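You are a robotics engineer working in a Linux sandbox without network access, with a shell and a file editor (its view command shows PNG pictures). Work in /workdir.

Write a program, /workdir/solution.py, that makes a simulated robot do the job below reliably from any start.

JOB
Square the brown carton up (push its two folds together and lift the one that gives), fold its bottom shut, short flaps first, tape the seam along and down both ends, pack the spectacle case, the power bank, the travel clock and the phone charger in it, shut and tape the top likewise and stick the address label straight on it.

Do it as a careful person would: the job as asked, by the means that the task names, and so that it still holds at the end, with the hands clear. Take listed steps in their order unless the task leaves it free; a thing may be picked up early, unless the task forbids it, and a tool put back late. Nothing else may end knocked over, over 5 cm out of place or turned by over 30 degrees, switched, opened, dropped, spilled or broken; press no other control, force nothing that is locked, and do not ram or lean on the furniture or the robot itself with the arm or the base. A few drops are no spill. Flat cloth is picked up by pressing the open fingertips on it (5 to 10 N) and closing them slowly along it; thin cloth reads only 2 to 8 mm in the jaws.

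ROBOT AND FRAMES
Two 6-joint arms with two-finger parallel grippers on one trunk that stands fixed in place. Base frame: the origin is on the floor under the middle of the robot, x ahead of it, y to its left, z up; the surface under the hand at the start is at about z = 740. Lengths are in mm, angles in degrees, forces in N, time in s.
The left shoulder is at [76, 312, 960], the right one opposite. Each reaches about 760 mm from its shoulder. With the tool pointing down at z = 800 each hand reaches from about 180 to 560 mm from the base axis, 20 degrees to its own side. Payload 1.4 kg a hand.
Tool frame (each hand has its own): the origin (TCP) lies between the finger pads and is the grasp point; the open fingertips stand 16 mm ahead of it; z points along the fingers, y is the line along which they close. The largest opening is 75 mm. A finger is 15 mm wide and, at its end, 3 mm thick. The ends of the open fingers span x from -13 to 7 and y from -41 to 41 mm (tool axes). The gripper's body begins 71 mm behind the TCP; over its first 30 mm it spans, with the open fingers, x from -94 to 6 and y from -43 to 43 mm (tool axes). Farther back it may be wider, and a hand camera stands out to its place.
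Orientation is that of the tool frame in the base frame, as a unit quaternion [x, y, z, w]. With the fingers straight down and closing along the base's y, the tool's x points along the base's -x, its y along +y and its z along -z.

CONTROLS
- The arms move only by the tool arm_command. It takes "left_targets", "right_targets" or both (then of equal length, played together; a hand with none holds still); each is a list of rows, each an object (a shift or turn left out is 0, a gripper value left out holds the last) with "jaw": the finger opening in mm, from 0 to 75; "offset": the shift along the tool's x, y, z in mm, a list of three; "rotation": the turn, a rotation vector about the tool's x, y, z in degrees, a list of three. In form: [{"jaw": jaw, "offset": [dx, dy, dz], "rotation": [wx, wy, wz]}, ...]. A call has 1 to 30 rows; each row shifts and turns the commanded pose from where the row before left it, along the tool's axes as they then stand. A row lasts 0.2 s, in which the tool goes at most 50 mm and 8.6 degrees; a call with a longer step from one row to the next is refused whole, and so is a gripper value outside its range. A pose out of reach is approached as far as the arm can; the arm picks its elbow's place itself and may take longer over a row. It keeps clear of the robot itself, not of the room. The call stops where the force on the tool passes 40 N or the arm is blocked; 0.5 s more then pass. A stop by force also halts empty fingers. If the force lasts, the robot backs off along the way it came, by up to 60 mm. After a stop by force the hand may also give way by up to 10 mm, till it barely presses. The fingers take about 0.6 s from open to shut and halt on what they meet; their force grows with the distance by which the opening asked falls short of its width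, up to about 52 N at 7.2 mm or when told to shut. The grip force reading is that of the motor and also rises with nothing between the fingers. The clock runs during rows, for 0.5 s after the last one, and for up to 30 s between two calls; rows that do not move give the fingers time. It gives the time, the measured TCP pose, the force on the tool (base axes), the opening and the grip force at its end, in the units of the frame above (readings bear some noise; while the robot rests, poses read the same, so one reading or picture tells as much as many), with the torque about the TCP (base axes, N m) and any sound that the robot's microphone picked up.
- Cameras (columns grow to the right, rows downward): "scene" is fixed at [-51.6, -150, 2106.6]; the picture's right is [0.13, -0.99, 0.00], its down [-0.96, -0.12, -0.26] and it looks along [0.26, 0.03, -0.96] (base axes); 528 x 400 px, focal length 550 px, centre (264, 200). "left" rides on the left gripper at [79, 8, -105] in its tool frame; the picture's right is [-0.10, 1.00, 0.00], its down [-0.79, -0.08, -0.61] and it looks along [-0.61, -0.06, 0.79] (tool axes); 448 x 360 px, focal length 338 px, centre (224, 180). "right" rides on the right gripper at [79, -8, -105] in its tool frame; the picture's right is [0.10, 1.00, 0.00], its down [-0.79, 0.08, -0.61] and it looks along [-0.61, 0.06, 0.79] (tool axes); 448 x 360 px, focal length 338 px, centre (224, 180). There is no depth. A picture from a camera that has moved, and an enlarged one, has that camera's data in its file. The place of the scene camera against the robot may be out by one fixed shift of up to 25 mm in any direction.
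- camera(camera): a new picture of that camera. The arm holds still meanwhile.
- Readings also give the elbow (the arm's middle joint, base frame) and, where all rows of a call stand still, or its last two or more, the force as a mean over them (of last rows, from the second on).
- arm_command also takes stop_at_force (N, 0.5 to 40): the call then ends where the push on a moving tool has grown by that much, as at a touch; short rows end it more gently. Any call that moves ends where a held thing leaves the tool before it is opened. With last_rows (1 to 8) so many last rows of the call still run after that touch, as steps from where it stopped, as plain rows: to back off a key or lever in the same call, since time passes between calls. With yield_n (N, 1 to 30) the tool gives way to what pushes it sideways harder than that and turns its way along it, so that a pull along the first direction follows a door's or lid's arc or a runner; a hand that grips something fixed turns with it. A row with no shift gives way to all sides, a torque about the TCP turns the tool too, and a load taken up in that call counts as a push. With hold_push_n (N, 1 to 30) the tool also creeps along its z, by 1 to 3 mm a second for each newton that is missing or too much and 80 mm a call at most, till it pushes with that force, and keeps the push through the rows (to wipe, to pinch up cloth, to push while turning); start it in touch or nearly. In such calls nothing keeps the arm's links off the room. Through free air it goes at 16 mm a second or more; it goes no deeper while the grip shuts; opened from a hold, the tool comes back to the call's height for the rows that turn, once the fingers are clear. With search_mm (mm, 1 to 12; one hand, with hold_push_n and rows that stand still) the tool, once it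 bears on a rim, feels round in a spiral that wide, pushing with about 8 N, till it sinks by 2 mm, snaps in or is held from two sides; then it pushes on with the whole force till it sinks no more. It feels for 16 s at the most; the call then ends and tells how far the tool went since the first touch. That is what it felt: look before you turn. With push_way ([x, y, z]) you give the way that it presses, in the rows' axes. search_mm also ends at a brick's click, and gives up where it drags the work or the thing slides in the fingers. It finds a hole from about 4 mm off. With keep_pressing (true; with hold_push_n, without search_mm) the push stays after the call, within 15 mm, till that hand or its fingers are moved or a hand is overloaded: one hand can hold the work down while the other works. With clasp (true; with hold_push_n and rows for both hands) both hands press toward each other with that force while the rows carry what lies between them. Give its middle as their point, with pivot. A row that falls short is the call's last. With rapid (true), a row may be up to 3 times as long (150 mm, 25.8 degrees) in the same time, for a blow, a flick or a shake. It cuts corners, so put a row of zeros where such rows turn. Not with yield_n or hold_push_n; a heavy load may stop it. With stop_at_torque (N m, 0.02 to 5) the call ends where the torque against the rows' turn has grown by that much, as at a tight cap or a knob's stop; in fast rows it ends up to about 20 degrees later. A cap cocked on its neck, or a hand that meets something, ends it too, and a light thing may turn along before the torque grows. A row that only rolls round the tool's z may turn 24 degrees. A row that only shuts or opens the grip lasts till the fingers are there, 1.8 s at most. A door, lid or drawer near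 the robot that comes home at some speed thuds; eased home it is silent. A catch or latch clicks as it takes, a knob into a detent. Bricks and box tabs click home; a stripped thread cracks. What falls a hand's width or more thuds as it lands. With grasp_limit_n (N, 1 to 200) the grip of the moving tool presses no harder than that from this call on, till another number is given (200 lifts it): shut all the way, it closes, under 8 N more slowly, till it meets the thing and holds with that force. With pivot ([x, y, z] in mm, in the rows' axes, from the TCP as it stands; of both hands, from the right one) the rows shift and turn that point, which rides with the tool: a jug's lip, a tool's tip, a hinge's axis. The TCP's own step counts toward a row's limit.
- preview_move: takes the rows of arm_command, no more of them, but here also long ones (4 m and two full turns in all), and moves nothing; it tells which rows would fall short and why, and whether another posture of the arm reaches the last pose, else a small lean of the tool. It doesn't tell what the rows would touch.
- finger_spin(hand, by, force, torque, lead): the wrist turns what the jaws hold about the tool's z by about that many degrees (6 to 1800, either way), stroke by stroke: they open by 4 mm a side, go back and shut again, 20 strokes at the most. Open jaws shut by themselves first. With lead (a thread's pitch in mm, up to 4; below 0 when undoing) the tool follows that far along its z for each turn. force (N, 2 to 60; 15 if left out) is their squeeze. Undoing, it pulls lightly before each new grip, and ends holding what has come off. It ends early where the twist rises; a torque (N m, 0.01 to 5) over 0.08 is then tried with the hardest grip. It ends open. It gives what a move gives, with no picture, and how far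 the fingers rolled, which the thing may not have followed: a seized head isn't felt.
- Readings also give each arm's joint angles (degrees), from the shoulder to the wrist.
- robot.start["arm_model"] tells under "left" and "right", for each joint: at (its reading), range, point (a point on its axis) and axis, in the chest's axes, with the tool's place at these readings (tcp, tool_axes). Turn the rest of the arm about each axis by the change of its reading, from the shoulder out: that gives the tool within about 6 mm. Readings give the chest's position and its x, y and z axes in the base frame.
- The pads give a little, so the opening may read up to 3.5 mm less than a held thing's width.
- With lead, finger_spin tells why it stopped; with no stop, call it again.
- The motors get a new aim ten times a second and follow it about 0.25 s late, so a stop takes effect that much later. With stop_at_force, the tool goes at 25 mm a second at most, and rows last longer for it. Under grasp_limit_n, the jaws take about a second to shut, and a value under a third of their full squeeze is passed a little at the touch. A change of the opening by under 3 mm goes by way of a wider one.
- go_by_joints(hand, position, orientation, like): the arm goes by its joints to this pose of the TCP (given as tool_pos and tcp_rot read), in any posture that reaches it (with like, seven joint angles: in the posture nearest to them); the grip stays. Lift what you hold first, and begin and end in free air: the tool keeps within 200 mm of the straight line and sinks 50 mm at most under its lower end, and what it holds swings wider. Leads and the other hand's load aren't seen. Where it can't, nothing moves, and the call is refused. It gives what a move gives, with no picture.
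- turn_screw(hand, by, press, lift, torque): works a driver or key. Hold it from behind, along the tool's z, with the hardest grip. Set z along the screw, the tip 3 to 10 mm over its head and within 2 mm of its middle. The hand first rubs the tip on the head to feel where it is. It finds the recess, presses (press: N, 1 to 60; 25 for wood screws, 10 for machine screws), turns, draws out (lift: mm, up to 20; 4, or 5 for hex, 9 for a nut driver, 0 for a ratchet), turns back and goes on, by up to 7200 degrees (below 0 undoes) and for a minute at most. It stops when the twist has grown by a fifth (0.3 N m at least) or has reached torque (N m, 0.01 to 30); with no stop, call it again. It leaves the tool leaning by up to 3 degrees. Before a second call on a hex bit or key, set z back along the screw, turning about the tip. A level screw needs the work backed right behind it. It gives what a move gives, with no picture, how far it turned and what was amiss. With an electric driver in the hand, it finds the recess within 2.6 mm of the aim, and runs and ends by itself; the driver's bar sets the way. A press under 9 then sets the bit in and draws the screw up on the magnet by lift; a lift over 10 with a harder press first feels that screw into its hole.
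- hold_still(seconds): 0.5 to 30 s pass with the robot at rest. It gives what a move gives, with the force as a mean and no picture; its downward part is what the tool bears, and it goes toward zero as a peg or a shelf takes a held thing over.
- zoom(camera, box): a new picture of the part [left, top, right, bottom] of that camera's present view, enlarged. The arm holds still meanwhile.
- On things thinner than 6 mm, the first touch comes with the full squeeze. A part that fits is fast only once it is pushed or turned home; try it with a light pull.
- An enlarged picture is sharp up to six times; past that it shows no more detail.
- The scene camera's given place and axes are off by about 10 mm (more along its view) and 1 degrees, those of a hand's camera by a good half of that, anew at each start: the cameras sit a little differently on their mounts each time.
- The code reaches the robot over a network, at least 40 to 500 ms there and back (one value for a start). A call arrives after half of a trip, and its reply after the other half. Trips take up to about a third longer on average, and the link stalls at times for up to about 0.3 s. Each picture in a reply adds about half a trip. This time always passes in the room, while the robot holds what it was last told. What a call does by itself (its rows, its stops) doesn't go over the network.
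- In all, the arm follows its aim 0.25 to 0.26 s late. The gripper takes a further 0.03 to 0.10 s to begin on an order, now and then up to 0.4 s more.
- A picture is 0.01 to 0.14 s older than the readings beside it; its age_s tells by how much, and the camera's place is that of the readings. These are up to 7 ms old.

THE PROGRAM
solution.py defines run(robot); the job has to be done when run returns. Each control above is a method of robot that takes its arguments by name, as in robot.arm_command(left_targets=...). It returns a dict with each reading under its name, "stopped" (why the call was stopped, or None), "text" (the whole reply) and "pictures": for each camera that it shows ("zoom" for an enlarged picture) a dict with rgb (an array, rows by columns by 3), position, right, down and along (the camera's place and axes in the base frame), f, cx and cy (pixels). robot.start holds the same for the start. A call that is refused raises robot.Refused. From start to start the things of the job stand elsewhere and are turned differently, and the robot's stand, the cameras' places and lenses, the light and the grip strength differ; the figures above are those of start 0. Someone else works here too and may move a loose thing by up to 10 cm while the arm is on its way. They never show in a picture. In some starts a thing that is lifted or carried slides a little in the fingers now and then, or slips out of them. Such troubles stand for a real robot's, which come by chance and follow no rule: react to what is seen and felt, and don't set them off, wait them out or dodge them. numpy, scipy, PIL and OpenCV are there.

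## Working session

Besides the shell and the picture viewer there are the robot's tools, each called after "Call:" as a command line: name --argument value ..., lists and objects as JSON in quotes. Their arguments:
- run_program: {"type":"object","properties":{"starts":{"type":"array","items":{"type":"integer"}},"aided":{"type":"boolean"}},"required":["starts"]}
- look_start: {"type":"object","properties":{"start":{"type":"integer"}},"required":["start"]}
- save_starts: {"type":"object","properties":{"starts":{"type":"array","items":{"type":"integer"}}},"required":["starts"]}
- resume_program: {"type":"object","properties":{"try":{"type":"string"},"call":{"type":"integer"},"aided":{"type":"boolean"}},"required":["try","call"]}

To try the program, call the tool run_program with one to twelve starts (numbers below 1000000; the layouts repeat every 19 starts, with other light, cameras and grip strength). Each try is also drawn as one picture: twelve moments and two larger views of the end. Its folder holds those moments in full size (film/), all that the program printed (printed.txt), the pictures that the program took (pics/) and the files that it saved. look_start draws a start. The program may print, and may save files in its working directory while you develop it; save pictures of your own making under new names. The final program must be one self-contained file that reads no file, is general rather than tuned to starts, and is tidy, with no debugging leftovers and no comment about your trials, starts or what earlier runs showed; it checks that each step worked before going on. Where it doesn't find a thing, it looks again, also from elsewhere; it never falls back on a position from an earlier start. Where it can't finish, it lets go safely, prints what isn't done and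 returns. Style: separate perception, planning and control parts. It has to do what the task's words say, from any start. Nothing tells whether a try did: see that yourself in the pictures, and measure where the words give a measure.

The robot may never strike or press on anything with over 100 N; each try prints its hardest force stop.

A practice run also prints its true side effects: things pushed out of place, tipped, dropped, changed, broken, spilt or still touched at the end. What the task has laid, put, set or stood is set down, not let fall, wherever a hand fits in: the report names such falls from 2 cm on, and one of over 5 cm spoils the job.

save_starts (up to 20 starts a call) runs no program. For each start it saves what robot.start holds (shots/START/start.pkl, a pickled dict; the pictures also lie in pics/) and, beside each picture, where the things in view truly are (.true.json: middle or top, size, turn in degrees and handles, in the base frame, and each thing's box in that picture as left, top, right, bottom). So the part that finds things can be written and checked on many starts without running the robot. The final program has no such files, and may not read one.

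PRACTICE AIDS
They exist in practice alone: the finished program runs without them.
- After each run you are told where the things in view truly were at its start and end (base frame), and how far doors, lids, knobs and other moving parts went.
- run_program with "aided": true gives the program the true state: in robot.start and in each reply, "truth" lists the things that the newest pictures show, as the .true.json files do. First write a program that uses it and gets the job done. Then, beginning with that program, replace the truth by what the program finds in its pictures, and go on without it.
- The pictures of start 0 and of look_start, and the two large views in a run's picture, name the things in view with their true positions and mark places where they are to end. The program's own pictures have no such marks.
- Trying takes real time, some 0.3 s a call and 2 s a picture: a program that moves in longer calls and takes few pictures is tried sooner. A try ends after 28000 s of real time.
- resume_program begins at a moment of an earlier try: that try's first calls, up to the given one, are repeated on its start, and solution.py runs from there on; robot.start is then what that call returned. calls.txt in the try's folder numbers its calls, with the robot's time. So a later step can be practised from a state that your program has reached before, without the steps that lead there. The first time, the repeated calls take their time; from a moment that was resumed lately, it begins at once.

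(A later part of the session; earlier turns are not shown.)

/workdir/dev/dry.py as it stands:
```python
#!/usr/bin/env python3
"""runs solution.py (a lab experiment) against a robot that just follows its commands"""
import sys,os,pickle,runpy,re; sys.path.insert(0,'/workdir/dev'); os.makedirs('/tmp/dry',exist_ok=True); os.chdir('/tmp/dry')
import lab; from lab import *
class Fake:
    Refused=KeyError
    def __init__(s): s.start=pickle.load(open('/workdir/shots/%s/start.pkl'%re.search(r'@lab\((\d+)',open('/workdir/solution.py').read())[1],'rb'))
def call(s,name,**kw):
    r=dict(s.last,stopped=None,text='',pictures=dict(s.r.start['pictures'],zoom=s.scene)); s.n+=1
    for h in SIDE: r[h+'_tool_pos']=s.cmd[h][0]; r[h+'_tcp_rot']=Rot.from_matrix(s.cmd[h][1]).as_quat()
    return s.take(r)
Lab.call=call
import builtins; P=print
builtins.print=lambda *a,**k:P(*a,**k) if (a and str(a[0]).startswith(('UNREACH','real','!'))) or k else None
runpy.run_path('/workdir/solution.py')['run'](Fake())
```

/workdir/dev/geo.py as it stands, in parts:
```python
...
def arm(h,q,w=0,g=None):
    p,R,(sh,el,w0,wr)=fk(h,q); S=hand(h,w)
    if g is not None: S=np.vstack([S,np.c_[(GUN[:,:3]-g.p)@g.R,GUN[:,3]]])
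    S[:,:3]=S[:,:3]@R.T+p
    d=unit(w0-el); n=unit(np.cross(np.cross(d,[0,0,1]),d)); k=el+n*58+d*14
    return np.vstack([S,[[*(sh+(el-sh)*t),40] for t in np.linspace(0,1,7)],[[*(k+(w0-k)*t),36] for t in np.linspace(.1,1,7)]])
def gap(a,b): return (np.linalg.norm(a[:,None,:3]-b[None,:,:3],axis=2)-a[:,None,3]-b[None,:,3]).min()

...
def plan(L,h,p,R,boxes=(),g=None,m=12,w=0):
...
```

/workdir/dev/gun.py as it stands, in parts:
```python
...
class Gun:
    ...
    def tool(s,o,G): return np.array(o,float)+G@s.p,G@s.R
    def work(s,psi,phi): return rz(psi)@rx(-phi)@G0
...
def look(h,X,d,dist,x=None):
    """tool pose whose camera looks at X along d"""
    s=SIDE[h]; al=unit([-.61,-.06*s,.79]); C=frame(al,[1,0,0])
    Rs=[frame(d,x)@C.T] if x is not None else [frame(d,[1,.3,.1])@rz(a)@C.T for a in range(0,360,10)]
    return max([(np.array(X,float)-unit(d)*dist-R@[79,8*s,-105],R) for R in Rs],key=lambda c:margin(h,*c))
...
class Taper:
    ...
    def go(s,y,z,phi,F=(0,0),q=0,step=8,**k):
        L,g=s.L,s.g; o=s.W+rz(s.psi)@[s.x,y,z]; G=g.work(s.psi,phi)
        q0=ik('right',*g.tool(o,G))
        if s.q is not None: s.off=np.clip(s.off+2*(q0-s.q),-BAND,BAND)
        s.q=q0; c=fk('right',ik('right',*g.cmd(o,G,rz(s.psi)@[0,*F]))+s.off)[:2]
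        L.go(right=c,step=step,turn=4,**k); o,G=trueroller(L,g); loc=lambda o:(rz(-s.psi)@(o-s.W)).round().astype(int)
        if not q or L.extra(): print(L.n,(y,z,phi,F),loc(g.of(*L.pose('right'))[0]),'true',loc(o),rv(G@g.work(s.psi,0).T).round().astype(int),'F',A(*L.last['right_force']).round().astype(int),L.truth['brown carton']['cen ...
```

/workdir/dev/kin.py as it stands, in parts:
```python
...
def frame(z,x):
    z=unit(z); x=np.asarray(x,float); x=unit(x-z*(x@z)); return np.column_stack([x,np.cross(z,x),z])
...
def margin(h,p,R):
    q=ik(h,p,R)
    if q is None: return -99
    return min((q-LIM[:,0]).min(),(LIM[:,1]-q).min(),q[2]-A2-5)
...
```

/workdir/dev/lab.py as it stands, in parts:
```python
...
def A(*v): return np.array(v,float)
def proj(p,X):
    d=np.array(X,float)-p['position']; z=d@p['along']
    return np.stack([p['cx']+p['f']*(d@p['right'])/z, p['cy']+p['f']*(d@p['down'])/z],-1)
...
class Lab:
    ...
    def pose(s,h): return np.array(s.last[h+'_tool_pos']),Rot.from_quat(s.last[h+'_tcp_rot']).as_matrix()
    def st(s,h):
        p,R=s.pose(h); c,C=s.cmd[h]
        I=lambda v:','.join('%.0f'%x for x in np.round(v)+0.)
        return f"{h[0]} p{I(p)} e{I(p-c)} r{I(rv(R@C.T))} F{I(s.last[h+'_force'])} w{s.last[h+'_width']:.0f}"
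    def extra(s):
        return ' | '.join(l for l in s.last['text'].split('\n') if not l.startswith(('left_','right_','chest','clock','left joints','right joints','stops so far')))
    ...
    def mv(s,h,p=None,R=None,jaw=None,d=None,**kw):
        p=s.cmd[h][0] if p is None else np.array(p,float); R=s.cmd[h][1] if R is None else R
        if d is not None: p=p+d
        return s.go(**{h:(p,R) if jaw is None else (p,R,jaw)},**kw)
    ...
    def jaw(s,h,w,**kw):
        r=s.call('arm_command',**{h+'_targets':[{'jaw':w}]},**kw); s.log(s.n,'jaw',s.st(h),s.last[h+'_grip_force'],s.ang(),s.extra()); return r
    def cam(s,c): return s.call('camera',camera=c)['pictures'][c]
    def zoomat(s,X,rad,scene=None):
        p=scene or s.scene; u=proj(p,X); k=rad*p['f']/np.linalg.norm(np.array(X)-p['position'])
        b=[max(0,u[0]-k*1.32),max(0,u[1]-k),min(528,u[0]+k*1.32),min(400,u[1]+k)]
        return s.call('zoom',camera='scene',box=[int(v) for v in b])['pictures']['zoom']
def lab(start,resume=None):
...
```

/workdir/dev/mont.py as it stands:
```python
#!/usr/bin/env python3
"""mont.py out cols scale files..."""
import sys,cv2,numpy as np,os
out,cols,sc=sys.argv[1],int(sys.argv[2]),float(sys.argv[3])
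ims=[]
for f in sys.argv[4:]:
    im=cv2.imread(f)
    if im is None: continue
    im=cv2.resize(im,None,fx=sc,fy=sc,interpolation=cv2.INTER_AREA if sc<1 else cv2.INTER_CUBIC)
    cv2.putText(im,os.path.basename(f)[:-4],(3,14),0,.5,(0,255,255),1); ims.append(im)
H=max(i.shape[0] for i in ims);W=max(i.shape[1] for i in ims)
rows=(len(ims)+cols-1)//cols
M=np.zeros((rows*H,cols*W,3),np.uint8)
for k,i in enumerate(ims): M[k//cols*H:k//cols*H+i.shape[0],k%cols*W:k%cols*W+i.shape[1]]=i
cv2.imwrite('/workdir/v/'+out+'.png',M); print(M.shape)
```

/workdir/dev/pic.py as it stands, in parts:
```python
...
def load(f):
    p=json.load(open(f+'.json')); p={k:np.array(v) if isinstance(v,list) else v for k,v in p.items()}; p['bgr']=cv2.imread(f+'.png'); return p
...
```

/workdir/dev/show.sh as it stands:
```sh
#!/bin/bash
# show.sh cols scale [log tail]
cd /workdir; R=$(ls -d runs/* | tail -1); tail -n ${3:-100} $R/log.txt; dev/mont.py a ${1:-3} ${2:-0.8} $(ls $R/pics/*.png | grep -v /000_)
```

View /workdir/v/a.png

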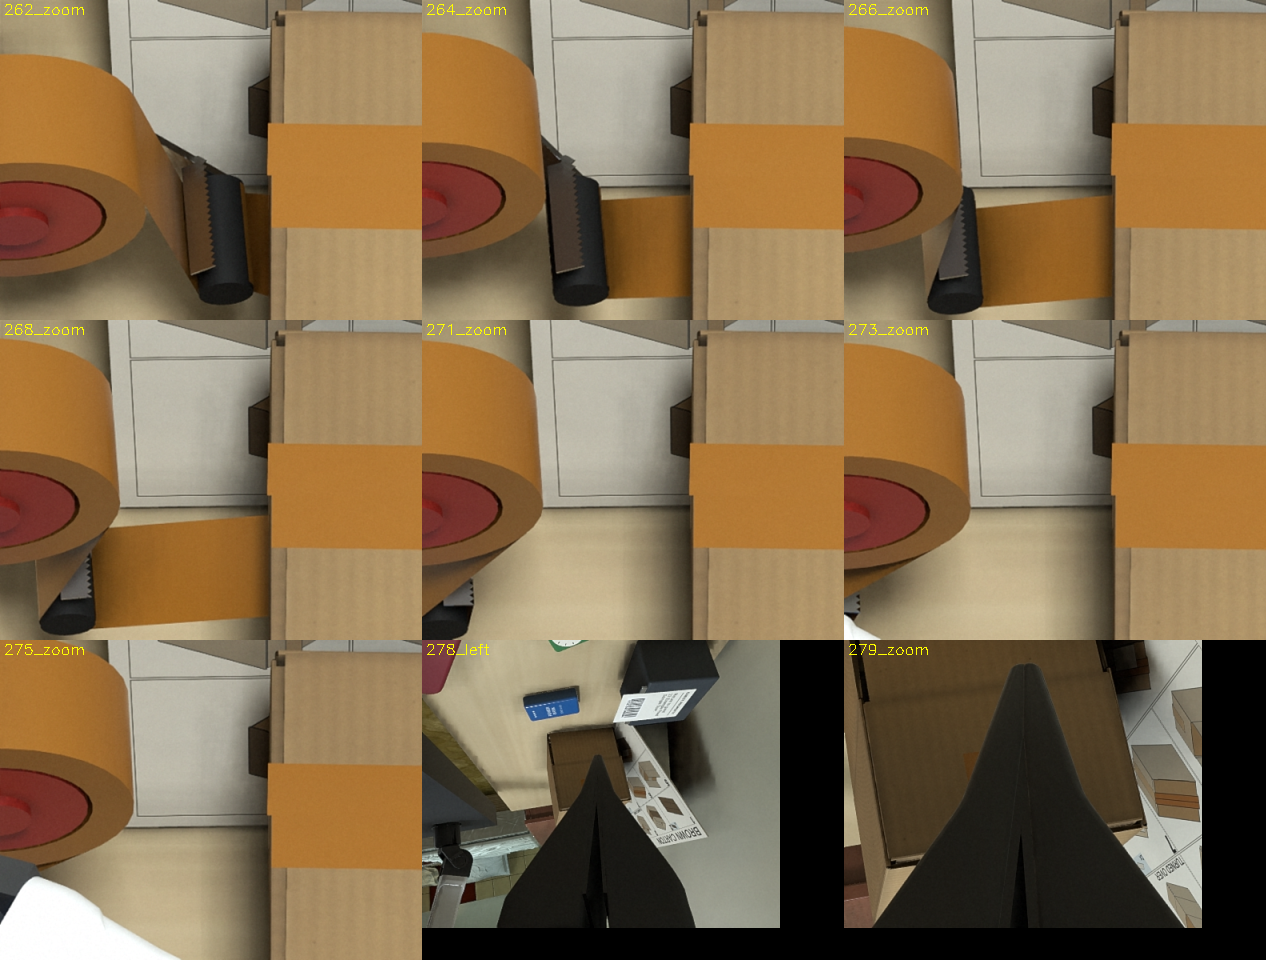

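```bash
cd /workdir; cat > solution.py <<'EOF'
import sys; sys.path.insert(0,'/workdir/dev')
from geo import *
@lab(9,('038_start9',204))
def run(L):
    T=Taper(L,(427,-297),0); go=T.go; T.x=-10; L.jaw('left',75)
    z=lambda:L.zoomat((427,-50,890),70)
    for phi in(60,50,40,30,25,20,15,10,5,0):
        go(246,860,phi)
        if 'snap' in L.extra(): break
    z(); go(280,870,phi); z()
    go(300,1000,0,step=20); go(-100,1030,0,step=25)
    p=L.cam('left'); u=proj(p,(427,-75,890)); L.call('zoom',camera='left',box=[int(v) for v in(u[0]-62,u[1]-50,u[0]+62,u[1]+50)])
EOF
dev/dry.py
```

```text
real 0 calls 222
```

Call:
resume_program --try "038_start9" --call 204 --aided true

```text
start 9: the program ran to its end; ended at 437 s after 18 calls; force stops 0; side effects: lost gun is still touched; picture: runs/039_start9/film.png
truly, at the start (base frame, mm): spectacle case middle [219.0, 194.0, 757.0], turned 149.0 degrees; brown carton inside top [295.0, -145.0, 818.0], turned -90.0 degrees; power bank middle [363.0, 45.0, 751.0], turned 102.0 degrees; travel clock middle [380.0, 220.0, 753.0], turned 115.0 degrees; phone charger middle [497.0, 243.0, 754.0], turned 21.0 degrees; address label middle [510.0, 120.0, 815.0], turned -90.0 degrees; brown carton left bottom flap middle [255.0, -110.0, 748.0], turned to 0.0 degrees (shut 90.0, open 0.0); brown carton left wall middle [340.0, -110.0, 748.0], turned to 2.0 degrees (shut 90.0, open 0.0); brown carton front bottom flap middle [251.0, -145.0, 742.0], turned to 0.0 degrees (shut 90.0, open 0.0); brown carton left top flap middle [425.0, -110.0, 748.0], turned to 0.0 degrees (shut 90.0, open 0.0); brown carton back wall middle [340.0, -295.0, 751.0], turned to 178.0 degrees (shut 90.0, open 0.0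); brown carton back bottom flap middle [251.0, -295.0, 751.0], turned to 0.0 degrees (shut 90.0, open 0.0); brown carton front top flap middle [429.0, -145.0, 742.0], turned to 0.0 degrees (shut 90.0, open 0.0); brown carton back top flap middle [429.0, -295.0, 751.0], turned to 0.0 degrees (shut 90.0, open 0.0); carton leaflet middle [569.0, -210.0, 883.0], turned -90.0 degrees; label feeder middle [536.0, 120.0, 777.0], turned -90.0 degrees
truly, at the end (base frame, mm): brown carton middle [347.0, -201.0, 866.0], turned -91.0 degrees; spectacle case middle [219.0, 194.0, 757.0], turned 149.0 degrees; brown carton inside top [424.0, -203.0, 911.0], turned -91.0 degrees; power bank middle [362.0, 50.0, 751.0], turned 99.0 degrees; travel clock middle [380.0, 220.0, 753.0], turned 115.0 degrees; phone charger middle [497.0, 243.0, 754.0], turned 21.0 degrees; address label middle [510.0, 120.0, 815.0], turned -90.0 degrees; red tape gun middle [407.0, -426.0, 1178.0], turned -65.0 degrees; brown carton right bottom flap middle [422.0, -276.0, 912.0], turned to 92.1 degrees (shut 90.0, open 0.0); brown carton right wall middle [422.0, -314.0, 866.0], turned to 90.7 degrees (shut 90.0, open 0.0); brown carton front bottom flap middle [385.0, -202.0, 917.0], turned to 90.4 degrees (shut 90.0, open 0.0); brown carton back bottom flap middle [462.0, -202.0, 917.0], turned to 90.2 degrees (shut 90.0, open 0.0); label feeder middle [536.0, 120.0, 777.0], turned -90.0 degrees; brown carton left bottom flap middle [426.0, -128.0, 912.0], turned to 91.3 degrees (shut 90.0, open 0.0); brown carton back wall middle [501.0, -203.0, 866.0], turned to 89.3 degrees (shut 90.0, open 0.0)
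truly, parts that move: brown carton left bottom flap turns from 90 (shut) to 0 (open) degrees: 0 at the start, 0 to 91.8 on the way, 91.3 at the end; brown carton left wall turns from 90 (shut) to 0 (open) degrees: 2 at the start, 2 to 90.7 on the way, 90.7 at the end; brown carton front bottom flap turns from 90 (shut) to 0 (open) degrees: 0 at the start, 0 to 90.4 on the way, 90.4 at the end; brown carton left top flap turns from 90 (shut) to 0 (open) degrees: 0 at the start, 0 to 0 on the way, 0 at the end; brown carton back wall turns from 90 (shut) to 0 (open) degrees: 178 at the start, 89.3 to 178 on the way, 89.3 at the end; brown carton back bottom flap turns from 90 (shut) to 0 (open) degrees: 0 at the start, 0 to 90.3 on the way, 90.2 at the end; brown carton front top flap turns from 90 (shut) to 0 (open) degrees: 0 at the start, 0 to 1.1 on the way, 1 at the end; brown carton back top flap turns from 90 (shut) to 0 (open) degrees: 0 at the start, 0 to 0 on the way, 0 at the end
206 (246, 860, 60, (0, 0)) [-12 245 854] true [  3 249 851] [-68  -3   2] F [ 3  8 -7] [345.0, -182.0] 
207 (246, 860, 50, (0, 0)) [ -9 247 857] true [  6 251 854] [-57  -4   2] F [ 3 11 -5] [345.0, -182.0] 
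208 (246, 860, 40, (0, 0)) [ -8 247 858] true [  5 249 857] [-47  -3   2] F [ 1  6 -4] [345.0, -182.0] 
209 (246, 860, 30, (0, 0)) [ -8 250 859] true [  3 251 857] [-36  -3   1] F [ 3 10 -4] [345.0, -182.0] 
210 (246, 860, 25, (0, 0)) [ -9 250 859] true [  2 250 857] [-31  -3   1] F [ 4 10 -2] [345.0, -182.0] 
211 (246, 860, 20, (0, 0)) [ -9 252 861] true [  1 253 860] [-26  -3   1] F [ 3 11 -1] [346.0, -185.0] 
212 (246, 860, 15, (0, 0)) [ -9 254 861] true [ -2 254 860] [-21  -3   1] F [ 2  4 -3] [346.0, -191.0] 
213 (246, 860, 10, (0, 0)) [ -7 257 865] true [ -2 255 864] [-15  -3   1] F [ 1  6 -2] [346.0, -194.0] 
214 (246, 860, 5, (0, 0)) [ -6 258 867] true [  0 258 866] [-10  -4   1] F [ 2  7 -1] [347.0, -200.0] 
215 (246, 860, 0, (0, 0)) [ -2 264 873] true [  2 262 872] [-4 -4  1] F [ 2  5 -2] [347.0, -201.0] 
217 (280, 870, 0, (0, 0)) [-12 282 865] true [ -7 277 863] [-7 -2  0] F [-3 -6 -6] [347.0, -201.0] 
219 (300, 1000, 0, (0, 0)) [-10 305 996] true [ -6 306 995] [-6 -2  0] F [ -4  -8 -12] [347.0, -201.0] heard: snap
220 (-100, 1030, 0, (0, 0)) [ -19  -95 1032] true [ -16  -85 1034] [-3 -2  0] F [ -3   3 -10] [347.0, -201.0] 
real 40 calls 222
```

```bash
cd /workdir; for r in 033 034 035; do echo == $r; cut -c1-170 runs/${r}_start9/printed.txt; done; dev/show.sh 4 0.8 0
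```

```text
== 033
178 r p434,-126,1148 e-2,4,-15 r0,3,1 F0,0,-1 w22 [ 425.6 -193.5  962.2] 
179 r p435,-126,1118 e-1,3,-15 r0,2,1 F1,3,-1 w22 [ 426.7 -193.3  932.4] 
180 r p428,-128,1072 e-4,-11,-5 r-4,2,-1 F-1,-3,-2 w22 [ 398.7 -208.4  894.2] 
182 r p431,-116,1065 e-7,-45,-18 r-13,4,-5 F-1,-12,-4 w22 [ 396.3 -205.6  892.4] 
183 r p433,-90,1063 e-8,-62,-19 r-20,6,-6 F1,-8,-2 w22 [ 392.4 -197.4  902.8] 
185 r p439,-73,1100 e-2,-12,-32 r-6,5,-2 F0,-2,-6 w22 [ 418.  -160.6  924.1] the left forearm leant on something, up to 6 N | heard: rip
186 r p441,-57,1150 e2,5,-22 r-1,2,1 F2,2,-5 w22 [ 431.8 -128.9  966.7] the left forearm leant on something, up to 8 N
r p414,-384,1166 e-6,4,-42 r2,8,0 F-1,3,-7 w22 bbf:90.6 bw:89.3 fbf:90.3 ftf:-2.5 lbf:95.2 lw:90.7 rbf:93.5 rw:90.7 C356,-85,866 y-95 t90
real 52 calls 190
== 034
167 (-12, 876, -20, (0, 4, 0)) [ 427. -205.  885.] true [ 431. -208.  887.] [23. -1.  1.] [ 1. -4. -3.] heard: rip
173 (-12, 876, -20, (0, 9, 0)) [ 427. -202.  886.] true [ 430. -208.  887.] [23. -1.  1.] [ 1. -8. -3.] 
177 (-50, 876, 10) [ 419. -249.  876.] true [ 427. -250.  877.] [-10.   0.   1.] [-3. -2. -7.] heard: snap
179 (-12, 876, 10, (0, 4, 0)) [ 426. -201.  879.] true [ 432. -204.  880.] [-8. -0.  2.] [-2. -5. -5.] 
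185 (-12, 876, 30, (0, 3, 0)) [ 430. -211.  883.] true [ 444. -215.  886.] [-31.  -1.   2.] [-2. -5. -4.] 
191 (-12, 876, 30, (0, 8, 0)) [ 433. -206.  885.] true [ 446. -213.  887.] [-30.  -2.   1.] [ 1. -6. -4.] 
197 (-12, 876, 45, (0, 3, 0)) [ 434. -212.  889.] true [ 449. -214.  893.] [-44.  -1.  -0.] [-1. -8. -2.] 
203 (-12, 876, 45, (0, 8, 0)) [ 436. -207.  891.] true [ 453. -211.  895.] [-44.  -2.   0.] [ -2. -11.  -3.] 
real 169 calls 207
== 035
165 (-40, 868, -25, (0, 0)) [ -2 -41 870] true [ -3 -36 874] [22 -2  0] F [ 0  2 -1] [357.0, -90.0] 
166 (-12, 868, -25, (0, 0)) [ -2 -14 867] true [ -2 -12 870] [22 -2 -1] F [ 3 -2 -2] [357.0, -90.0] 
167 (-12, 868, -25, (4, 0)) [ -3 -11 867] true [ -5 -12 870] [22 -2  0] F [ 1 -6 -2] [357.0, -89.0] heard: rip
168 (-12, 895, -25, (3, 2)) [  9 -11 906] true [  6 -11 908] [22 -4  0] F [ 1 -6 -4] [357.0, -89.0] 
169 (-12, 918, -25, (3, 2)) [  0  15 937] true [ -3  15 939] [26 -4  3] F [ 0 -2 -8] [357.0, -89.0] heard: rip
170 (-10, 930, -25, (0, 2)) [  8   1 950] true [  5   1 951] [23 -5  1] F [ 2 -1 -4] [357.0, -89.0] 
171 (5, 932, -20, (2, 0)) [ -7  26 938] true [-10  26 938] [19 -2  2] F [-1 -1 -8] [357.0, -89.0] 
172 (15, 930, -20, (2, -6)) [-17  29 926] true [-16  30 929] [18 -1  2] F [ 1 -2  5] [357.0, -89.0] 
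174 (70, 930, -20, (2, -6)) [ -6  89 928] true [ -6  88 930] [19 -1  2] F [-3 -2 -2] [357.0, -89.0] heard: snap, rip
175 (140, 930, -20, (2, -6)) [ -6 157 930] true [ -6 154 930] [17 -1  2] F [-3 -6 -2] [357.0, -89.0] heard: rip, rip
179 bbf:90.5 fbf:90.5 ftf:1.1 lbf:94 lw:90.7 rbf:93.6 rw:90.7 C352,-89,866 y-93 t90
180 (140, 945, -20, (0, 0)) [ -1 148 941] true [ -1 146 939] [16 -2  0] F [-3 -2 -8] [347.0, -90.0] 
183 bbf:90.5 fbf:90.5 ftf:1.4 lbf:92.8 lw:90.7 rbf:93 rw:90.7 C350,-178,866 y-90 t90 
! [ 427. -291.    0.] 0.0
186 (180, 930, 0, (2, -6)) [  1 204 930] true [  6 204 930] [-1 -3  2] F [ 1 -3  2] [350.0, -178.0] heard: rip
187 (215, 930, 20, (2, -6)) [-12 250 896] true [ -4 248 895] [-22   0   6] F [ 1  0 -4] [350.0, -193.0] heard: rip, snap
bbf:90.4 bw:89.3 fbf:90.5 lbf:92 lw:90.7 rbf:92.8 C350,-193,866 y-90 t90
189 (222, 930, 65, (2, -4)) [ 16 259 893] true [ 35 262 892] [-62  -6   5] F [ -4 -15  -4] [350.0, -193.0] the right wrist leant on something, up to 6 N
190 (236, 926, 70, (2, -1)) [ 13 254 904] true [ 33 257 903] [-64  -6   4] F [-3 -9 -3] [350.0, -193.0] right hand out of reach, approached as far as the arm can: row 2 (
191 (240, 910, 70, (0, -2)) [ 14 255 903] true [ 34 257 903] [-65  -6   4] F [ 0 -4 -2] [350.0, -193.0] right hand out of reach, approached as far as the arm can: row 1 (
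193 (239, 890, 70, (-1, -2)) [ 14 255 903] true [ 34 257 903] [-65  -6   4] F [-2 -7 -2] [350.0, -193.0] right hand out of reach, approached as far as the arm can: row 1 
194 (239, 860, 70, (-1, -2)) [ 14 255 903] true [ 34 257 903] [-65  -6   4] F [-2 -6 -2] [350.0, -193.0] right hand out of reach, approached as far as the arm can: row 1 
196 (240, 858, 60, (0, -2)) [ 15 270 891] true [ 30 274 890] [-55  -6   6] F [ 1  4 -4] [350.0, -193.0] the right wrist leant on something, up to 5 N
197 (240, 858, 50, (0, -2)) [ 12 268 894] true [ 23 271 892] [-46  -5   5] F [ 4 13 -1] [350.0, -193.0] 
198 (240, 858, 40, (0, -2)) [ 11 266 897] true [ 21 269 894] [-36  -4   5] F [ 3  9 -3] [350.0, -193.0] 
199 (240, 858, 30, (0, -2)) [  9 263 897] true [ 17 264 896] [-26  -4   5] F [ 3  7 -2] [350.0, -193.0] 
200 (270, 858, 30, (0, 0)) [  6 285 909] true [ 15 286 907] [-27  -3   4] F [ 0  3 -4] [350.0, -193.0] 
202 (290, 1000, 0, (0, 0)) [   3  280 1052] true [   3  281 1050] [ 4 -1  3] F [ -3  -2 -11] [350.0, -193.0] 
bbf:90.4 bw:89.3 fbf:90.5 lbf:92 lw:90.7 rbf:92.8 C350,-193,866 y-90 t90
real 82 calls 203
(320, 1688, 3)
```

View /workdir/v/a.png

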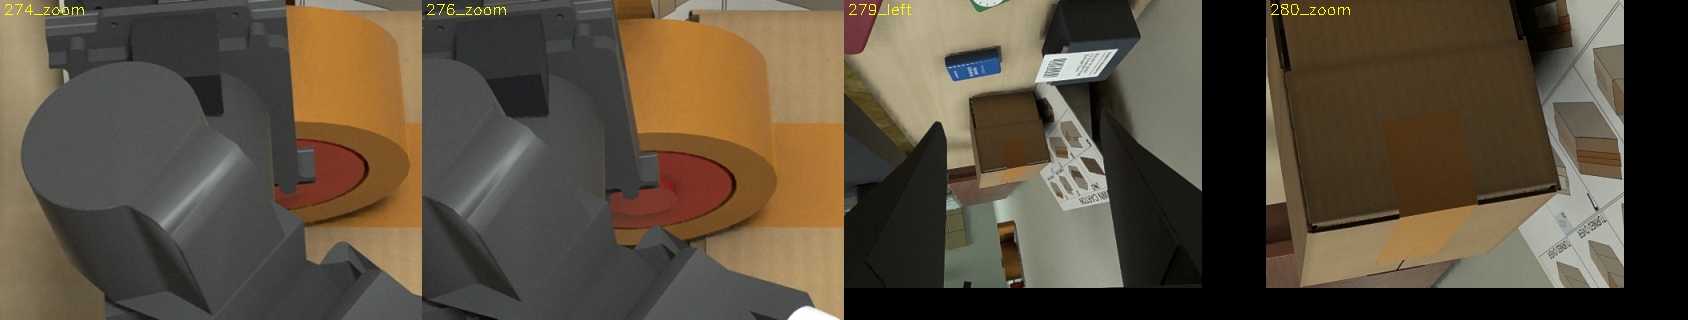

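```bash
cd /workdir; cat > solution.py <<'EOF'
import sys; sys.path.insert(0,'/workdir/dev')
from geo import *
@lab(9,('038_start9',204))
def run(L):
    T=Taper(L,(427,-297),0); go=T.go; T.x=-10; L.jaw('left',75)
    for z,phi in((845,60),(828,60),(828,45),(828,35),(828,30),(828,25),(828,20),(828,15),(828,10)):
        go(241,z,phi)
        if 'snap' in L.extra(): break
    L.zoomat((427,-50,860),70); go(270,828,phi); go(300,828,phi); go(330,828,phi)
EOF
dev/dry.py
```

```text
real 0 calls 218
```

Call:
resume_program --try "038_start9" --call 204 --aided true

```text
start 9: the program ran to its end; ended at 432 s after 14 calls; force stops 0; side effects: lost gun is still touched; picture: runs/040_start9/film.png
truly, at the start (base frame, mm): spectacle case middle [219.0, 194.0, 757.0], turned 149.0 degrees; brown carton inside top [295.0, -145.0, 818.0], turned -90.0 degrees; power bank middle [363.0, 45.0, 751.0], turned 102.0 degrees; travel clock middle [380.0, 220.0, 753.0], turned 115.0 degrees; phone charger middle [497.0, 243.0, 754.0], turned 21.0 degrees; address label middle [510.0, 120.0, 815.0], turned -90.0 degrees; brown carton left bottom flap middle [255.0, -110.0, 748.0], turned to 0.0 degrees (shut 90.0, open 0.0); brown carton left wall middle [340.0, -110.0, 748.0], turned to 2.0 degrees (shut 90.0, open 0.0); brown carton front bottom flap middle [251.0, -145.0, 742.0], turned to 0.0 degrees (shut 90.0, open 0.0); brown carton left top flap middle [425.0, -110.0, 748.0], turned to 0.0 degrees (shut 90.0, open 0.0); brown carton back wall middle [340.0, -295.0, 751.0], turned to 178.0 degrees (shut 90.0, open 0.0); brown carton back bottom flap middle [251.0, -295.0, 751.0], turned to 0.0 degrees (shut 90.0, open 0.0); brown carton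 front top flap middle [429.0, -145.0, 742.0], turned to 0.0 degrees (shut 90.0, open 0.0); brown carton back top flap middle [429.0, -295.0, 751.0], turned to 0.0 degrees (shut 90.0, open 0.0); carton leaflet middle [569.0, -210.0, 883.0], turned -90.0 degrees; label feeder middle [536.0, 120.0, 777.0], turned -90.0 degrees
truly, at the end (base frame, mm): brown carton middle [348.0, -238.0, 866.0], turned -89.0 degrees; spectacle case middle [219.0, 194.0, 757.0], turned 149.0 degrees; brown carton inside top [424.0, -236.0, 911.0], turned -89.0 degrees; power bank middle [362.0, 50.0, 751.0], turned 99.0 degrees; travel clock middle [380.0, 220.0, 753.0], turned 115.0 degrees; phone charger middle [497.0, 243.0, 754.0], turned 21.0 degrees; address label middle [510.0, 120.0, 815.0], turned -90.0 degrees; red tape gun middle [419.0, 21.0, 971.0], turned -82.0 degrees; brown carton left wall middle [422.0, -123.0, 866.0], turned to 90.7 degrees (shut 90.0, open 0.0); brown carton left bottom flap middle [423.0, -161.0, 912.0], turned to 91.3 degrees (shut 90.0, open 0.0); label feeder middle [536.0, 120.0, 777.0], turned -90.0 degrees; brown carton left top flap middle [422.0, -123.0, 782.0], turned to 0.7 degrees (shut 90.0, open 0.0); brown carton back bottom flap middle [463.0, -233.0, 917.0], turned to 90.2 degrees (shut 90.0, open 0.0); brown carton front bottom flap middle [386.0, -237.0, 917.0], turned to 90.4 degrees (shut 90.0, open 0.0); brown carton back wall middle [501.0, -232.0, 866.0], turned to 89.3 degrees (shut 90.0, open 0.0); carton leaflet middle [577.0, -210.0, 883.0], turned -90.0 degrees
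truly, parts that move: brown carton left bottom flap turns from 90 (shut) to 0 (open) degrees: 0 at the start, 0 to 91.8 on the way, 91.3 at the end; brown carton left wall turns from 90 (shut) to 0 (open) degrees: 2 at the start, 2 to 90.7 on the way, 90.7 at the end; brown carton front bottom flap turns from 90 (shut) to 0 (open) degrees: 0 at the start, 0 to 90.4 on the way, 90.4 at the end; brown carton left top flap turns from 90 (shut) to 0 (open) degrees: 0 at the start, 0 to 0.7 on the way, 0.7 at the end; brown carton back wall turns from 90 (shut) to 0 (open) degrees: 178 at the start, 89.3 to 178 on the way, 89.3 at the end; brown carton back bottom flap turns from 90 (shut) to 0 (open) degrees: 0 at the start, 0 to 90.3 on the way, 90.2 at the end; brown carton front top flap turns from 90 (shut) to 0 (open) degrees: 0 at the start, 0 to 1.1 on the way, 1.1 at the end; brown carton back top flap turns from 90 (shut) to 0 (open) degrees: 0 at the start, 0 to 0 on the way, 0 at the end
206 (241, 845, 60, (0, 0)) [-11 240 840] true [  5 243 838] [-68  -4   3] F [ 1  3 -6] [345.0, -182.0] 
207 (241, 828, 60, (0, 0)) [-12 240 828] true [  6 243 828] [-67  -4   2] F [-1  1 -2] [345.0, -182.0] 
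208 (241, 828, 45, (0, 0)) [ -8 239 825] true [  5 240 823] [-52  -3   2] F [ 2  6 -5] [345.0, -184.0] 
209 (241, 828, 35, (0, 0)) [ -8 246 826] true [  4 247 825] [-41  -3   2] F [ 2  7 -4] [345.0, -188.0] 
210 (241, 828, 30, (0, 0)) [ -9 246 827] true [  1 246 825] [-36  -3   2] F [ 4 10 -5] [346.0, -198.0] 
211 (241, 828, 25, (0, 0)) [ -8 248 829] true [  3 248 827] [-31  -3   1] F [ 2  6 -3] [346.0, -206.0] 
212 (241, 828, 20, (0, 0)) [ -8 247 828] true [  0 245 827] [-26  -3   1] F [ 2  8 -2] [347.0, -218.0] 
213 (241, 828, 15, (0, 0)) [ -9 246 829] true [ -2 245 828] [-21  -3   1] F [ 2  7 -3] [347.0, -229.0] 
214 (241, 828, 10, (0, 0)) [ -7 249 832] true [  1 248 830] [-15  -4   1] F [ 3  9 -3] [348.0, -237.0] 
216 (270, 828, 10, (0, 0)) [-11 270 823] true [ -4 266 823] [-17  -2   1] F [-2 -8 -7] [348.0, -238.0] heard: snap
217 (300, 828, 10, (0, 0)) [-10 301 823] true [ -3 295 821] [-17  -2   1] F [-3 -8 -5] [348.0, -238.0] 
218 (330, 828, 10, (0, 0)) [-10 331 823] true [ -3 326 821] [-17  -2   1] F [-2 -6 -5] [348.0, -238.0] 
real 19 calls 218
```

```bash
cd /workdir; cat > solution.py <<'EOF'
import sys; sys.path.insert(0,'/workdir/dev')
from geo import *
@lab(9,('037_start9',198))
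def run(L):
    T=Taper(L,(427,-291),0); go=T.go; T.x=-10
    go(237,872,70,(-3,0)); go(236,868,70,(-3,0)); go(236,870,70,(0,0))
    p,R=L.pose('left'); L.mv('left',p+[0,0,25],R,step=15)
    plan(L,'left',*look('left',(430,-70,890),(.2,-1,-.25),580),[(A(427,-178,829),np.eye(3),A(79,114,89))],T.g,w=75)
    for y,phi in((236,60),(234,45),(232,35),(230,30),(228,25),(226,20),(224,15),(222,10)):
        go(y,870,phi)
        if 'snap' in L.extra(): break
    L.zoomat((427,-50,860),70); go(270,870,phi); go(300,870,phi); go(330,870,phi)
    go(300,1000,0,step=20); go(-100,1030,0,step=25)
    p=L.cam('left'); u=proj(p,(427,-75,890)); L.call('zoom',camera='left',box=[int(v) for v in(u[0]-62,u[1]-50,u[0]+62,u[1]+50)])
EOF
dev/dry.py
```

```text
! clear -27 91 [ -25.9    1.9  101.6   79.6   50.7 -106.6]
real 0 calls 220
```

Call:
resume_program --try "037_start9" --call 198 --aided true

```text
start 9: the program ran to its end; ended at 436 s after 22 calls; force stops 0; side effects: lost gun is still touched; picture: runs/041_start9/film.png
truly, at the start (base frame, mm): spectacle case middle [219.0, 194.0, 757.0], turned 149.0 degrees; brown carton inside top [295.0, -145.0, 818.0], turned -90.0 degrees; power bank middle [363.0, 45.0, 751.0], turned 102.0 degrees; travel clock middle [380.0, 220.0, 753.0], turned 115.0 degrees; phone charger middle [497.0, 243.0, 754.0], turned 21.0 degrees; address label middle [510.0, 120.0, 815.0], turned -90.0 degrees; brown carton left bottom flap middle [255.0, -110.0, 748.0], turned to 0.0 degrees (shut 90.0, open 0.0); brown carton left wall middle [340.0, -110.0, 748.0], turned to 2.0 degrees (shut 90.0, open 0.0); brown carton front bottom flap middle [251.0, -145.0, 742.0], turned to 0.0 degrees (shut 90.0, open 0.0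); brown carton left top flap middle [425.0, -110.0, 748.0], turned to 0.0 degrees (shut 90.0, open 0.0); brown carton back wall middle [340.0, -295.0, 751.0], turned to 178.0 degrees (shut 90.0, open 0.0); brown carton back bottom flap middle [251.0, -295.0, 751.0], turned to 0.0 degrees (shut 90.0, open 0.0); brown carton front top flap middle [429.0, -145.0, 742.0], turned to 0.0 degrees (shut 90.0, open 0.0); brown carton back top flap middle [429.0, -295.0, 751.0], turned to 0.0 degrees (shut 90.0, open 0.0); carton leaflet middle [569.0, -210.0, 883.0], turned -90.0 degrees; label feeder middle [536.0, 120.0, 777.0], turned -90.0 degrees
truly, at the end (base frame, mm): brown carton middle [349.0, -199.0, 866.0], turned -90.0 degrees; spectacle case middle [219.0, 194.0, 757.0], turned 149.0 degrees; brown carton inside top [426.0, -199.0, 911.0], turned -90.0 degrees; power bank middle [362.0, 50.0, 751.0], turned 99.0 degrees; travel clock middle [380.0, 220.0, 753.0], turned 115.0 degrees; phone charger middle [497.0, 243.0, 754.0], turned 21.0 degrees; address label middle [510.0, 120.0, 815.0], turned -90.0 degrees; red tape gun middle [408.0, -419.0, 1177.0], turned -60.0 degrees; brown carton right bottom flap middle [426.0, -272.0, 912.0], turned to 91.7 degrees (shut 90.0, open 0.0); brown carton front bottom flap middle [387.0, -199.0, 917.0], turned to 90.4 degrees (shut 90.0, open 0.0); brown carton right wall middle [426.0, -310.0, 866.0], turned to 90.7 degrees (shut 90.0, open 0.0); brown carton back bottom flap middle [465.0, -197.0, 917.0], turned to 90.2 degrees (shut 90.0, open 0.0); label feeder middle [536.0, 120.0, 777.0], turned -90.0 degrees; brown carton left bottom flap middle [426.0, -125.0, 913.0], turned to 91.0 degrees (shut 90.0, open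 0.0); brown carton back wall middle [503.0, -197.0, 866.0], turned to 89.3 degrees (shut 90.0, open 0.0)
truly, parts that move: brown carton left bottom flap turns from 90 (shut) to 0 (open) degrees: 0 at the start, 0 to 91.9 on the way, 91 at the end; brown carton left wall turns from 90 (shut) to 0 (open) degrees: 2 at the start, 2 to 90.7 on the way, 90.7 at the end; brown carton front bottom flap turns from 90 (shut) to 0 (open) degrees: 0 at the start, 0 to 90.5 on the way, 90.4 at the end; brown carton left top flap turns from 90 (shut) to 0 (open) degrees: 0 at the start, 0 to 0.7 on the way, 0.7 at the end; brown carton back wall turns from 90 (shut) to 0 (open) degrees: 178 at the start, 89.3 to 178 on the way, 89.3 at the end; brown carton back bottom flap turns from 90 (shut) to 0 (open) degrees: 0 at the start, 0 to 90.4 on the way, 90.2 at the end; brown carton front top flap turns from 90 (shut) to 0 (open) degrees: 0 at the start, 0 to 1.3 on the way, 0.6 at the end; brown carton back top flap turns from 90 (shut) to 0 (open) degrees: 0 at the start, 0 to 2.2 on the way, 1.5 at the end
199 (237, 872, 70, (-3, 0)) [-11 236 872] true [  6 236 880] [-79  -4   3] F [ 0  9 -4] [351.0, -181.0] 
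200 (236, 868, 70, (-3, 0)) [-11 235 864] true [  6 237 870] [-78  -3   4] F [ 1  4 -5] [351.0, -182.0] heard: rip
201 (236, 870, 70, (0, 0)) [-13 230 873] true [  7 239 873] [-77  -3   4] F [-2 -8 -4] [351.0, -182.0] 
! clear 11 100 [ -25.9    1.9  101.6   79.6   50.7 -106.6]
205 (236, 870, 60, (0, 0)) [-10 235 867] true [  7 238 866] [-68  -3   3] F [ 3  7 -6] [348.0, -180.0] 
206 (234, 870, 45, (0, 0)) [ -9 235 868] true [  3 238 866] [-52  -3   2] F [ 3  9 -5] [348.0, -181.0] 
207 (232, 870, 35, (0, 0)) [ -8 235 868] true [  3 237 866] [-42  -3   1] F [ 4 12 -4] [348.0, -181.0] 
208 (230, 870, 30, (0, 0)) [ -8 236 869] true [  3 239 866] [-36  -3   1] F [ 4 12 -2] [348.0, -182.0] 
209 (228, 870, 25, (0, 0)) [ -8 235 868] true [  2 236 866] [-31  -3   1] F [ 3  8 -2] [348.0, -188.0] 
210 (226, 870, 20, (0, 0)) [ -8 232 871] true [  1 233 870] [-26  -3   1] F [ 2  6 -2] [349.0, -193.0] 
211 (224, 870, 15, (0, 0)) [ -8 232 873] true [ -1 232 872] [-21  -3   1] F [ 2  6 -3] [349.0, -197.0] 
212 (222, 870, 10, (0, 0)) [ -7 234 876] true [  0 234 875] [-15  -4   1] F [ 2  5 -1] [349.0, -199.0] 
214 (270, 870, 10, (0, 0)) [-11 272 865] true [ -4 269 863] [-17  -2   1] F [-2 -6 -6] [349.0, -199.0] 
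215 (300, 870, 10, (0, 0)) [-10 303 865] true [ -3 298 863] [-17  -2   1] F [-2 -8 -8] [349.0, -199.0] 
216 (330, 870, 10, (0, 0)) [-10 332 865] true [ -3 329 862] [-17  -2   1] F [-2 -7 -7] [349.0, -199.0] heard: snap
217 (300, 1000, 0, (0, 0)) [ -9 304 996] true [ -5 304 993] [-7 -2  0] F [  0  -2 -11] [349.0, -199.0] 
218 (-100, 1030, 0, (0, 0)) [ -16  -93 1032] true [ -15  -83 1033] [-3 -2  0] F [-2  3 -8] [349.0, -199.0] 
real 38 calls 220
```

```bash
cd /workdir/dev; cat > t.py <<'EOF'
from geo import *
H=pickle.load(open('../runs/037_start9/hist.pkl','rb')); g=Gun(15,-198,2); g.p[1]-=14
for e in H[-9:]:
    P={h:ik(h,A(*e['last'][h+'_tool_pos']),Rot.from_quat(e['last'][h+'_tcp_rot']).as_matrix()) for h in SIDE}
    C={h:ik(h,*e['cmd'][h]) for h in SIDE}
    print(e['n'],round(gap(arm('left',P['left']),arm('right',P['right'],24))),round(gap(arm('left',P['left']),arm('right',C['right'],24))),round(gap(arm('left',C['left']),arm('right',C['right'],24))))
for tau in(-10,0):
    g=Gun(tau,-190,0)
    for top,phi in((918,65),(918,28),(844,65),(844,28)):
      for cy in(-120,-180,-240):
        cx=405; Q=[ik('right',*g.tool((cx,cy+y,top+z),g.work(0,f))) for y,z,f in((126,-10,75),(126,-48,70),(126,-48,(phi+70)/2),(126,-48,phi))]
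        if any(q is None for q in Q): print('unreach'); continue
        B=np.vstack([arm('right',q,24,g) for q in Q]); best=[]
        for dx in(-60,0):
          for dy in(-40,0,40,70):
            for tilt in(0,15,30,45):
              for az in(-90,-50,-10):
                for roll in range(0,360,45):
                    R=rz(az)@ry(-tilt)@rz(roll)@DOWN; p=A(cx+dx,cy+dy,top)-R[:,2]*16
                    if margin('left',p,R)>6: best.append((round(gap(arm('left',ik('left',p,R)),B)),dx,dy,tilt,az,roll))
        print(tau,top,phi,cy,Q[0],sorted(best)[-2:])
EOF
python3 t.py
```

```text
198 48 39 15
199 50 50 23
200 58 53 30
201 57 48 25
202 45 31 9
203 45 20 -3
204 45 11 -13
205 45 -2 -25
206 45 -2 -25
-10 918 65 -120 [ 70.7  54.4  80.2 -49.1 150.9 -81.3] [(53, 0, 40, 30, -10, 0), (55, -60, -40, 45, -90, 45)]
-10 918 65 -180 [ 68.3  44.1 100.3 -58.7 148.4 -81. ] [(44, -60, -40, 45, -90, 45), (44, 0, 0, 45, -50, 45)]
-10 918 65 -240 [ 65.2  35.5 116.9 -66.3 145.4 -80.6] [(32, -60, 40, 30, -50, 45), (40, 0, 0, 45, -50, 45)]
-10 918 28 -120 [ 70.7  54.4  80.2 -49.1 150.9 -81.3] [(20, -60, -40, 30, -50, 0), (31, -60, -40, 30, -50, 45)]
-10 918 28 -180 [ 68.3  44.1 100.3 -58.7 148.4 -81. ] [(10, -60, -40, 30, -50, 45), (19, 0, -40, 45, -50, 0)]
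-10 918 28 -240 [ 65.2  35.5 116.9 -66.3 145.4 -80.6] [(-4, -60, 40, 30, -50, 0), (-3, -60, 40, 45, -50, 0)]
-10 844 65 -120 [ 70.7  64.6  79.3 -58.4 150.9 -81.3] [(62, -60, -40, 30, -90, 90), (64, 0, 0, 30, -50, 45)]
-10 844 65 -180 [ 68.3  55.8  99.5 -69.5 148.4 -81. ] [(43, 0, 0, 30, -50, 45), (50, -60, 0, 30, -90, 90)]
-10 844 65 -240 [ 65.2  49.1 116.2 -79.1 145.4 -80.6] [(23, -60, 0, 45, -90, 45), (25, 0, 40, 30, -50, 45)]
-10 844 28 -120 [ 70.7  64.6  79.3 -58.4 150.9 -81.3] [(24, -60, 0, 15, -50, 0), (30, 0, -40, 30, -50, 45)]
-10 844 28 -180 [ 68.3  55.8  99.5 -69.5 148.4 -81. ] [(9, 0, -40, 45, -50, 45), (12, -60, -40, 30, -90, 90)]
-10 844 28 -240 [ 65.2  49.1 116.2 -79.1 145.4 -80.6] [(-13, -60, 40, 30, -50, 0), (-5, 0, -40, 45, -50, 45)]
0 918 65 -120 [ 71.2  59.4  67.  -36.5 161.2 -77.2] [(48, 0, -40, 45, -50, 45), (52, -60, -40, 45, -90, 45)]
0 918 65 -180 [ 69.   47.5  90.3 -47.9 159.  -77.2] [(36, -60, -40, 45, -90, 90), (42, 0, 0, 45, -50, 45)]
0 918 65 -240 [ 66.2  38.  108.4 -56.4 156.2 -77.2] [(31, 0, 0, 45, -50, 45), (33, -60, 0, 45, -90, 45)]
0 918 28 -120 [ 71.2  59.4  67.  -36.5 161.2 -77.2] [(17, 0, -40, 45, -50, 0), (21, -60, -40, 30, -50, 45)]
0 918 28 -180 [ 69.   47.5  90.3 -47.9 159.  -77.2] [(1, 0, -40, 45, -50, 45), (2, -60, 0, 30, -50, 0)]
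0 918 28 -240 [ 66.2  38.  108.4 -56.4 156.2 -77.2] [(-15, -60, 0, 45, -50, 0), (-6, -60, 70, 30, -50, 315)]
0 844 65 -120 [ 71.2  68.6  67.  -45.7 161.2 -77.2] [(60, 0, -40, 30, -50, 90), (64, 0, 0, 30, -50, 45)]
0 844 65 -180 [ 69.   58.   90.3 -58.3 159.  -77.2] [(36, 0, 0, 30, -50, 45), (48, -60, 0, 30, -90, 90)]
0 844 65 -240 [ 66.2  50.2 108.4 -68.6 156.2 -77.2] [(26, -60, 0, 45, -90, 45), (26, -60, 40, 30, -90, 45)]
0 844 28 -120 [ 71.2  68.6  67.  -45.7 161.2 -77.2] [(25, -60, -40, 30, -90, 45), (30, 0, -40, 30, -50, 45)]
0 844 28 -180 [ 69.   58.   90.3 -58.3 159.  -77.2] [(8, -60, -40, 30, -90, 90), (9, 0, -40, 45, -50, 45)]
0 844 28 -240 [ 66.2  50.2 108.4 -68.6 156.2 -77.2] [(-6, -60, -40, 45, -90, 45), (-2, 0, -40, 45, -50, 45)]
```

```bash
cd /workdir
cat > solution.py <<'EOF'
import sys; sys.path.insert(0,'/workdir/dev')
from geo import *
@lab(9,('041_start9',220))
def run(L):
    T=Taper(L,(427,-291),0); T.go(-250,1030,0,step=25)
    B=[(A(426,-199,829),np.eye(3),A(79,114,89))]
    R=frame((1,0,-.15),(0,1,0)); lab_=lambda:print(L.n,L.st('left'),{k:v for k,v in L.truth['address label'].items() if k not in('name','box')},L.extra())
    plan(L,'left',A(410,120,822),R,B,T.g,w=40); L.cam('left')
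    L.mv('left',(452,120,818),step=10); lab_(); L.cam('left'); L.zoomat((490,120,815),80)
    L.jaw('left',0); lab_(); L.cam('left')
    L.mv('left',d=(-25,0,5),step=5); lab_(); L.cam('left')
    L.mv('left',d=(-60,0,10),step=8); lab_(); L.cam('left')
    L.mv('left',d=(-30,0,60),step=8); lab_(); L.cam('left'); L.zoomat((410,120,880),100)
EOF
dev/dry.py
```

```text
! clear 159 10 [ 50.4  53.9 143.1 -93.8 139.6 -79.8]
UNREACH 224 ('left', array([410., 120., 822.]), array([ 50.4,  53.9, 143.1, -93.8, 139.6, -79.8]))
UNREACH 226 ('left', array([418.4, 120. , 821.2]), array([ 49.1,  54.2, 141.8, -93.1, 138.4, -80.3]))
UNREACH 231 ('left', array([427., 120., 823.]), array([ 47.9,  53.8, 140.7, -91.9, 137.2, -80.7]))
UNREACH 233 ('left', array([367., 120., 833.]), array([ 57.5,  50.4, 150. , -94.8, 146.5, -76.9]))
UNREACH 235 ('left', array([363.7, 120. , 839.7]), array([ 58.1,  48.3, 151. , -93.5, 147.1, -76.6]))
real 0 calls 237
```

```bash
cd /workdir; sed -i 's/frame((1,0,-.15)/frame((1,0,-.45)/; s/A(410,120,822)/A(410,120,835)/; s/(452,120,818)/(452,120,822)/' solution.py; dev/dry.py
```

```text
! clear 159 49 [ 48.5  31.8 143.7 -51.4 133.1 -65.1]
real 0 calls 235
```

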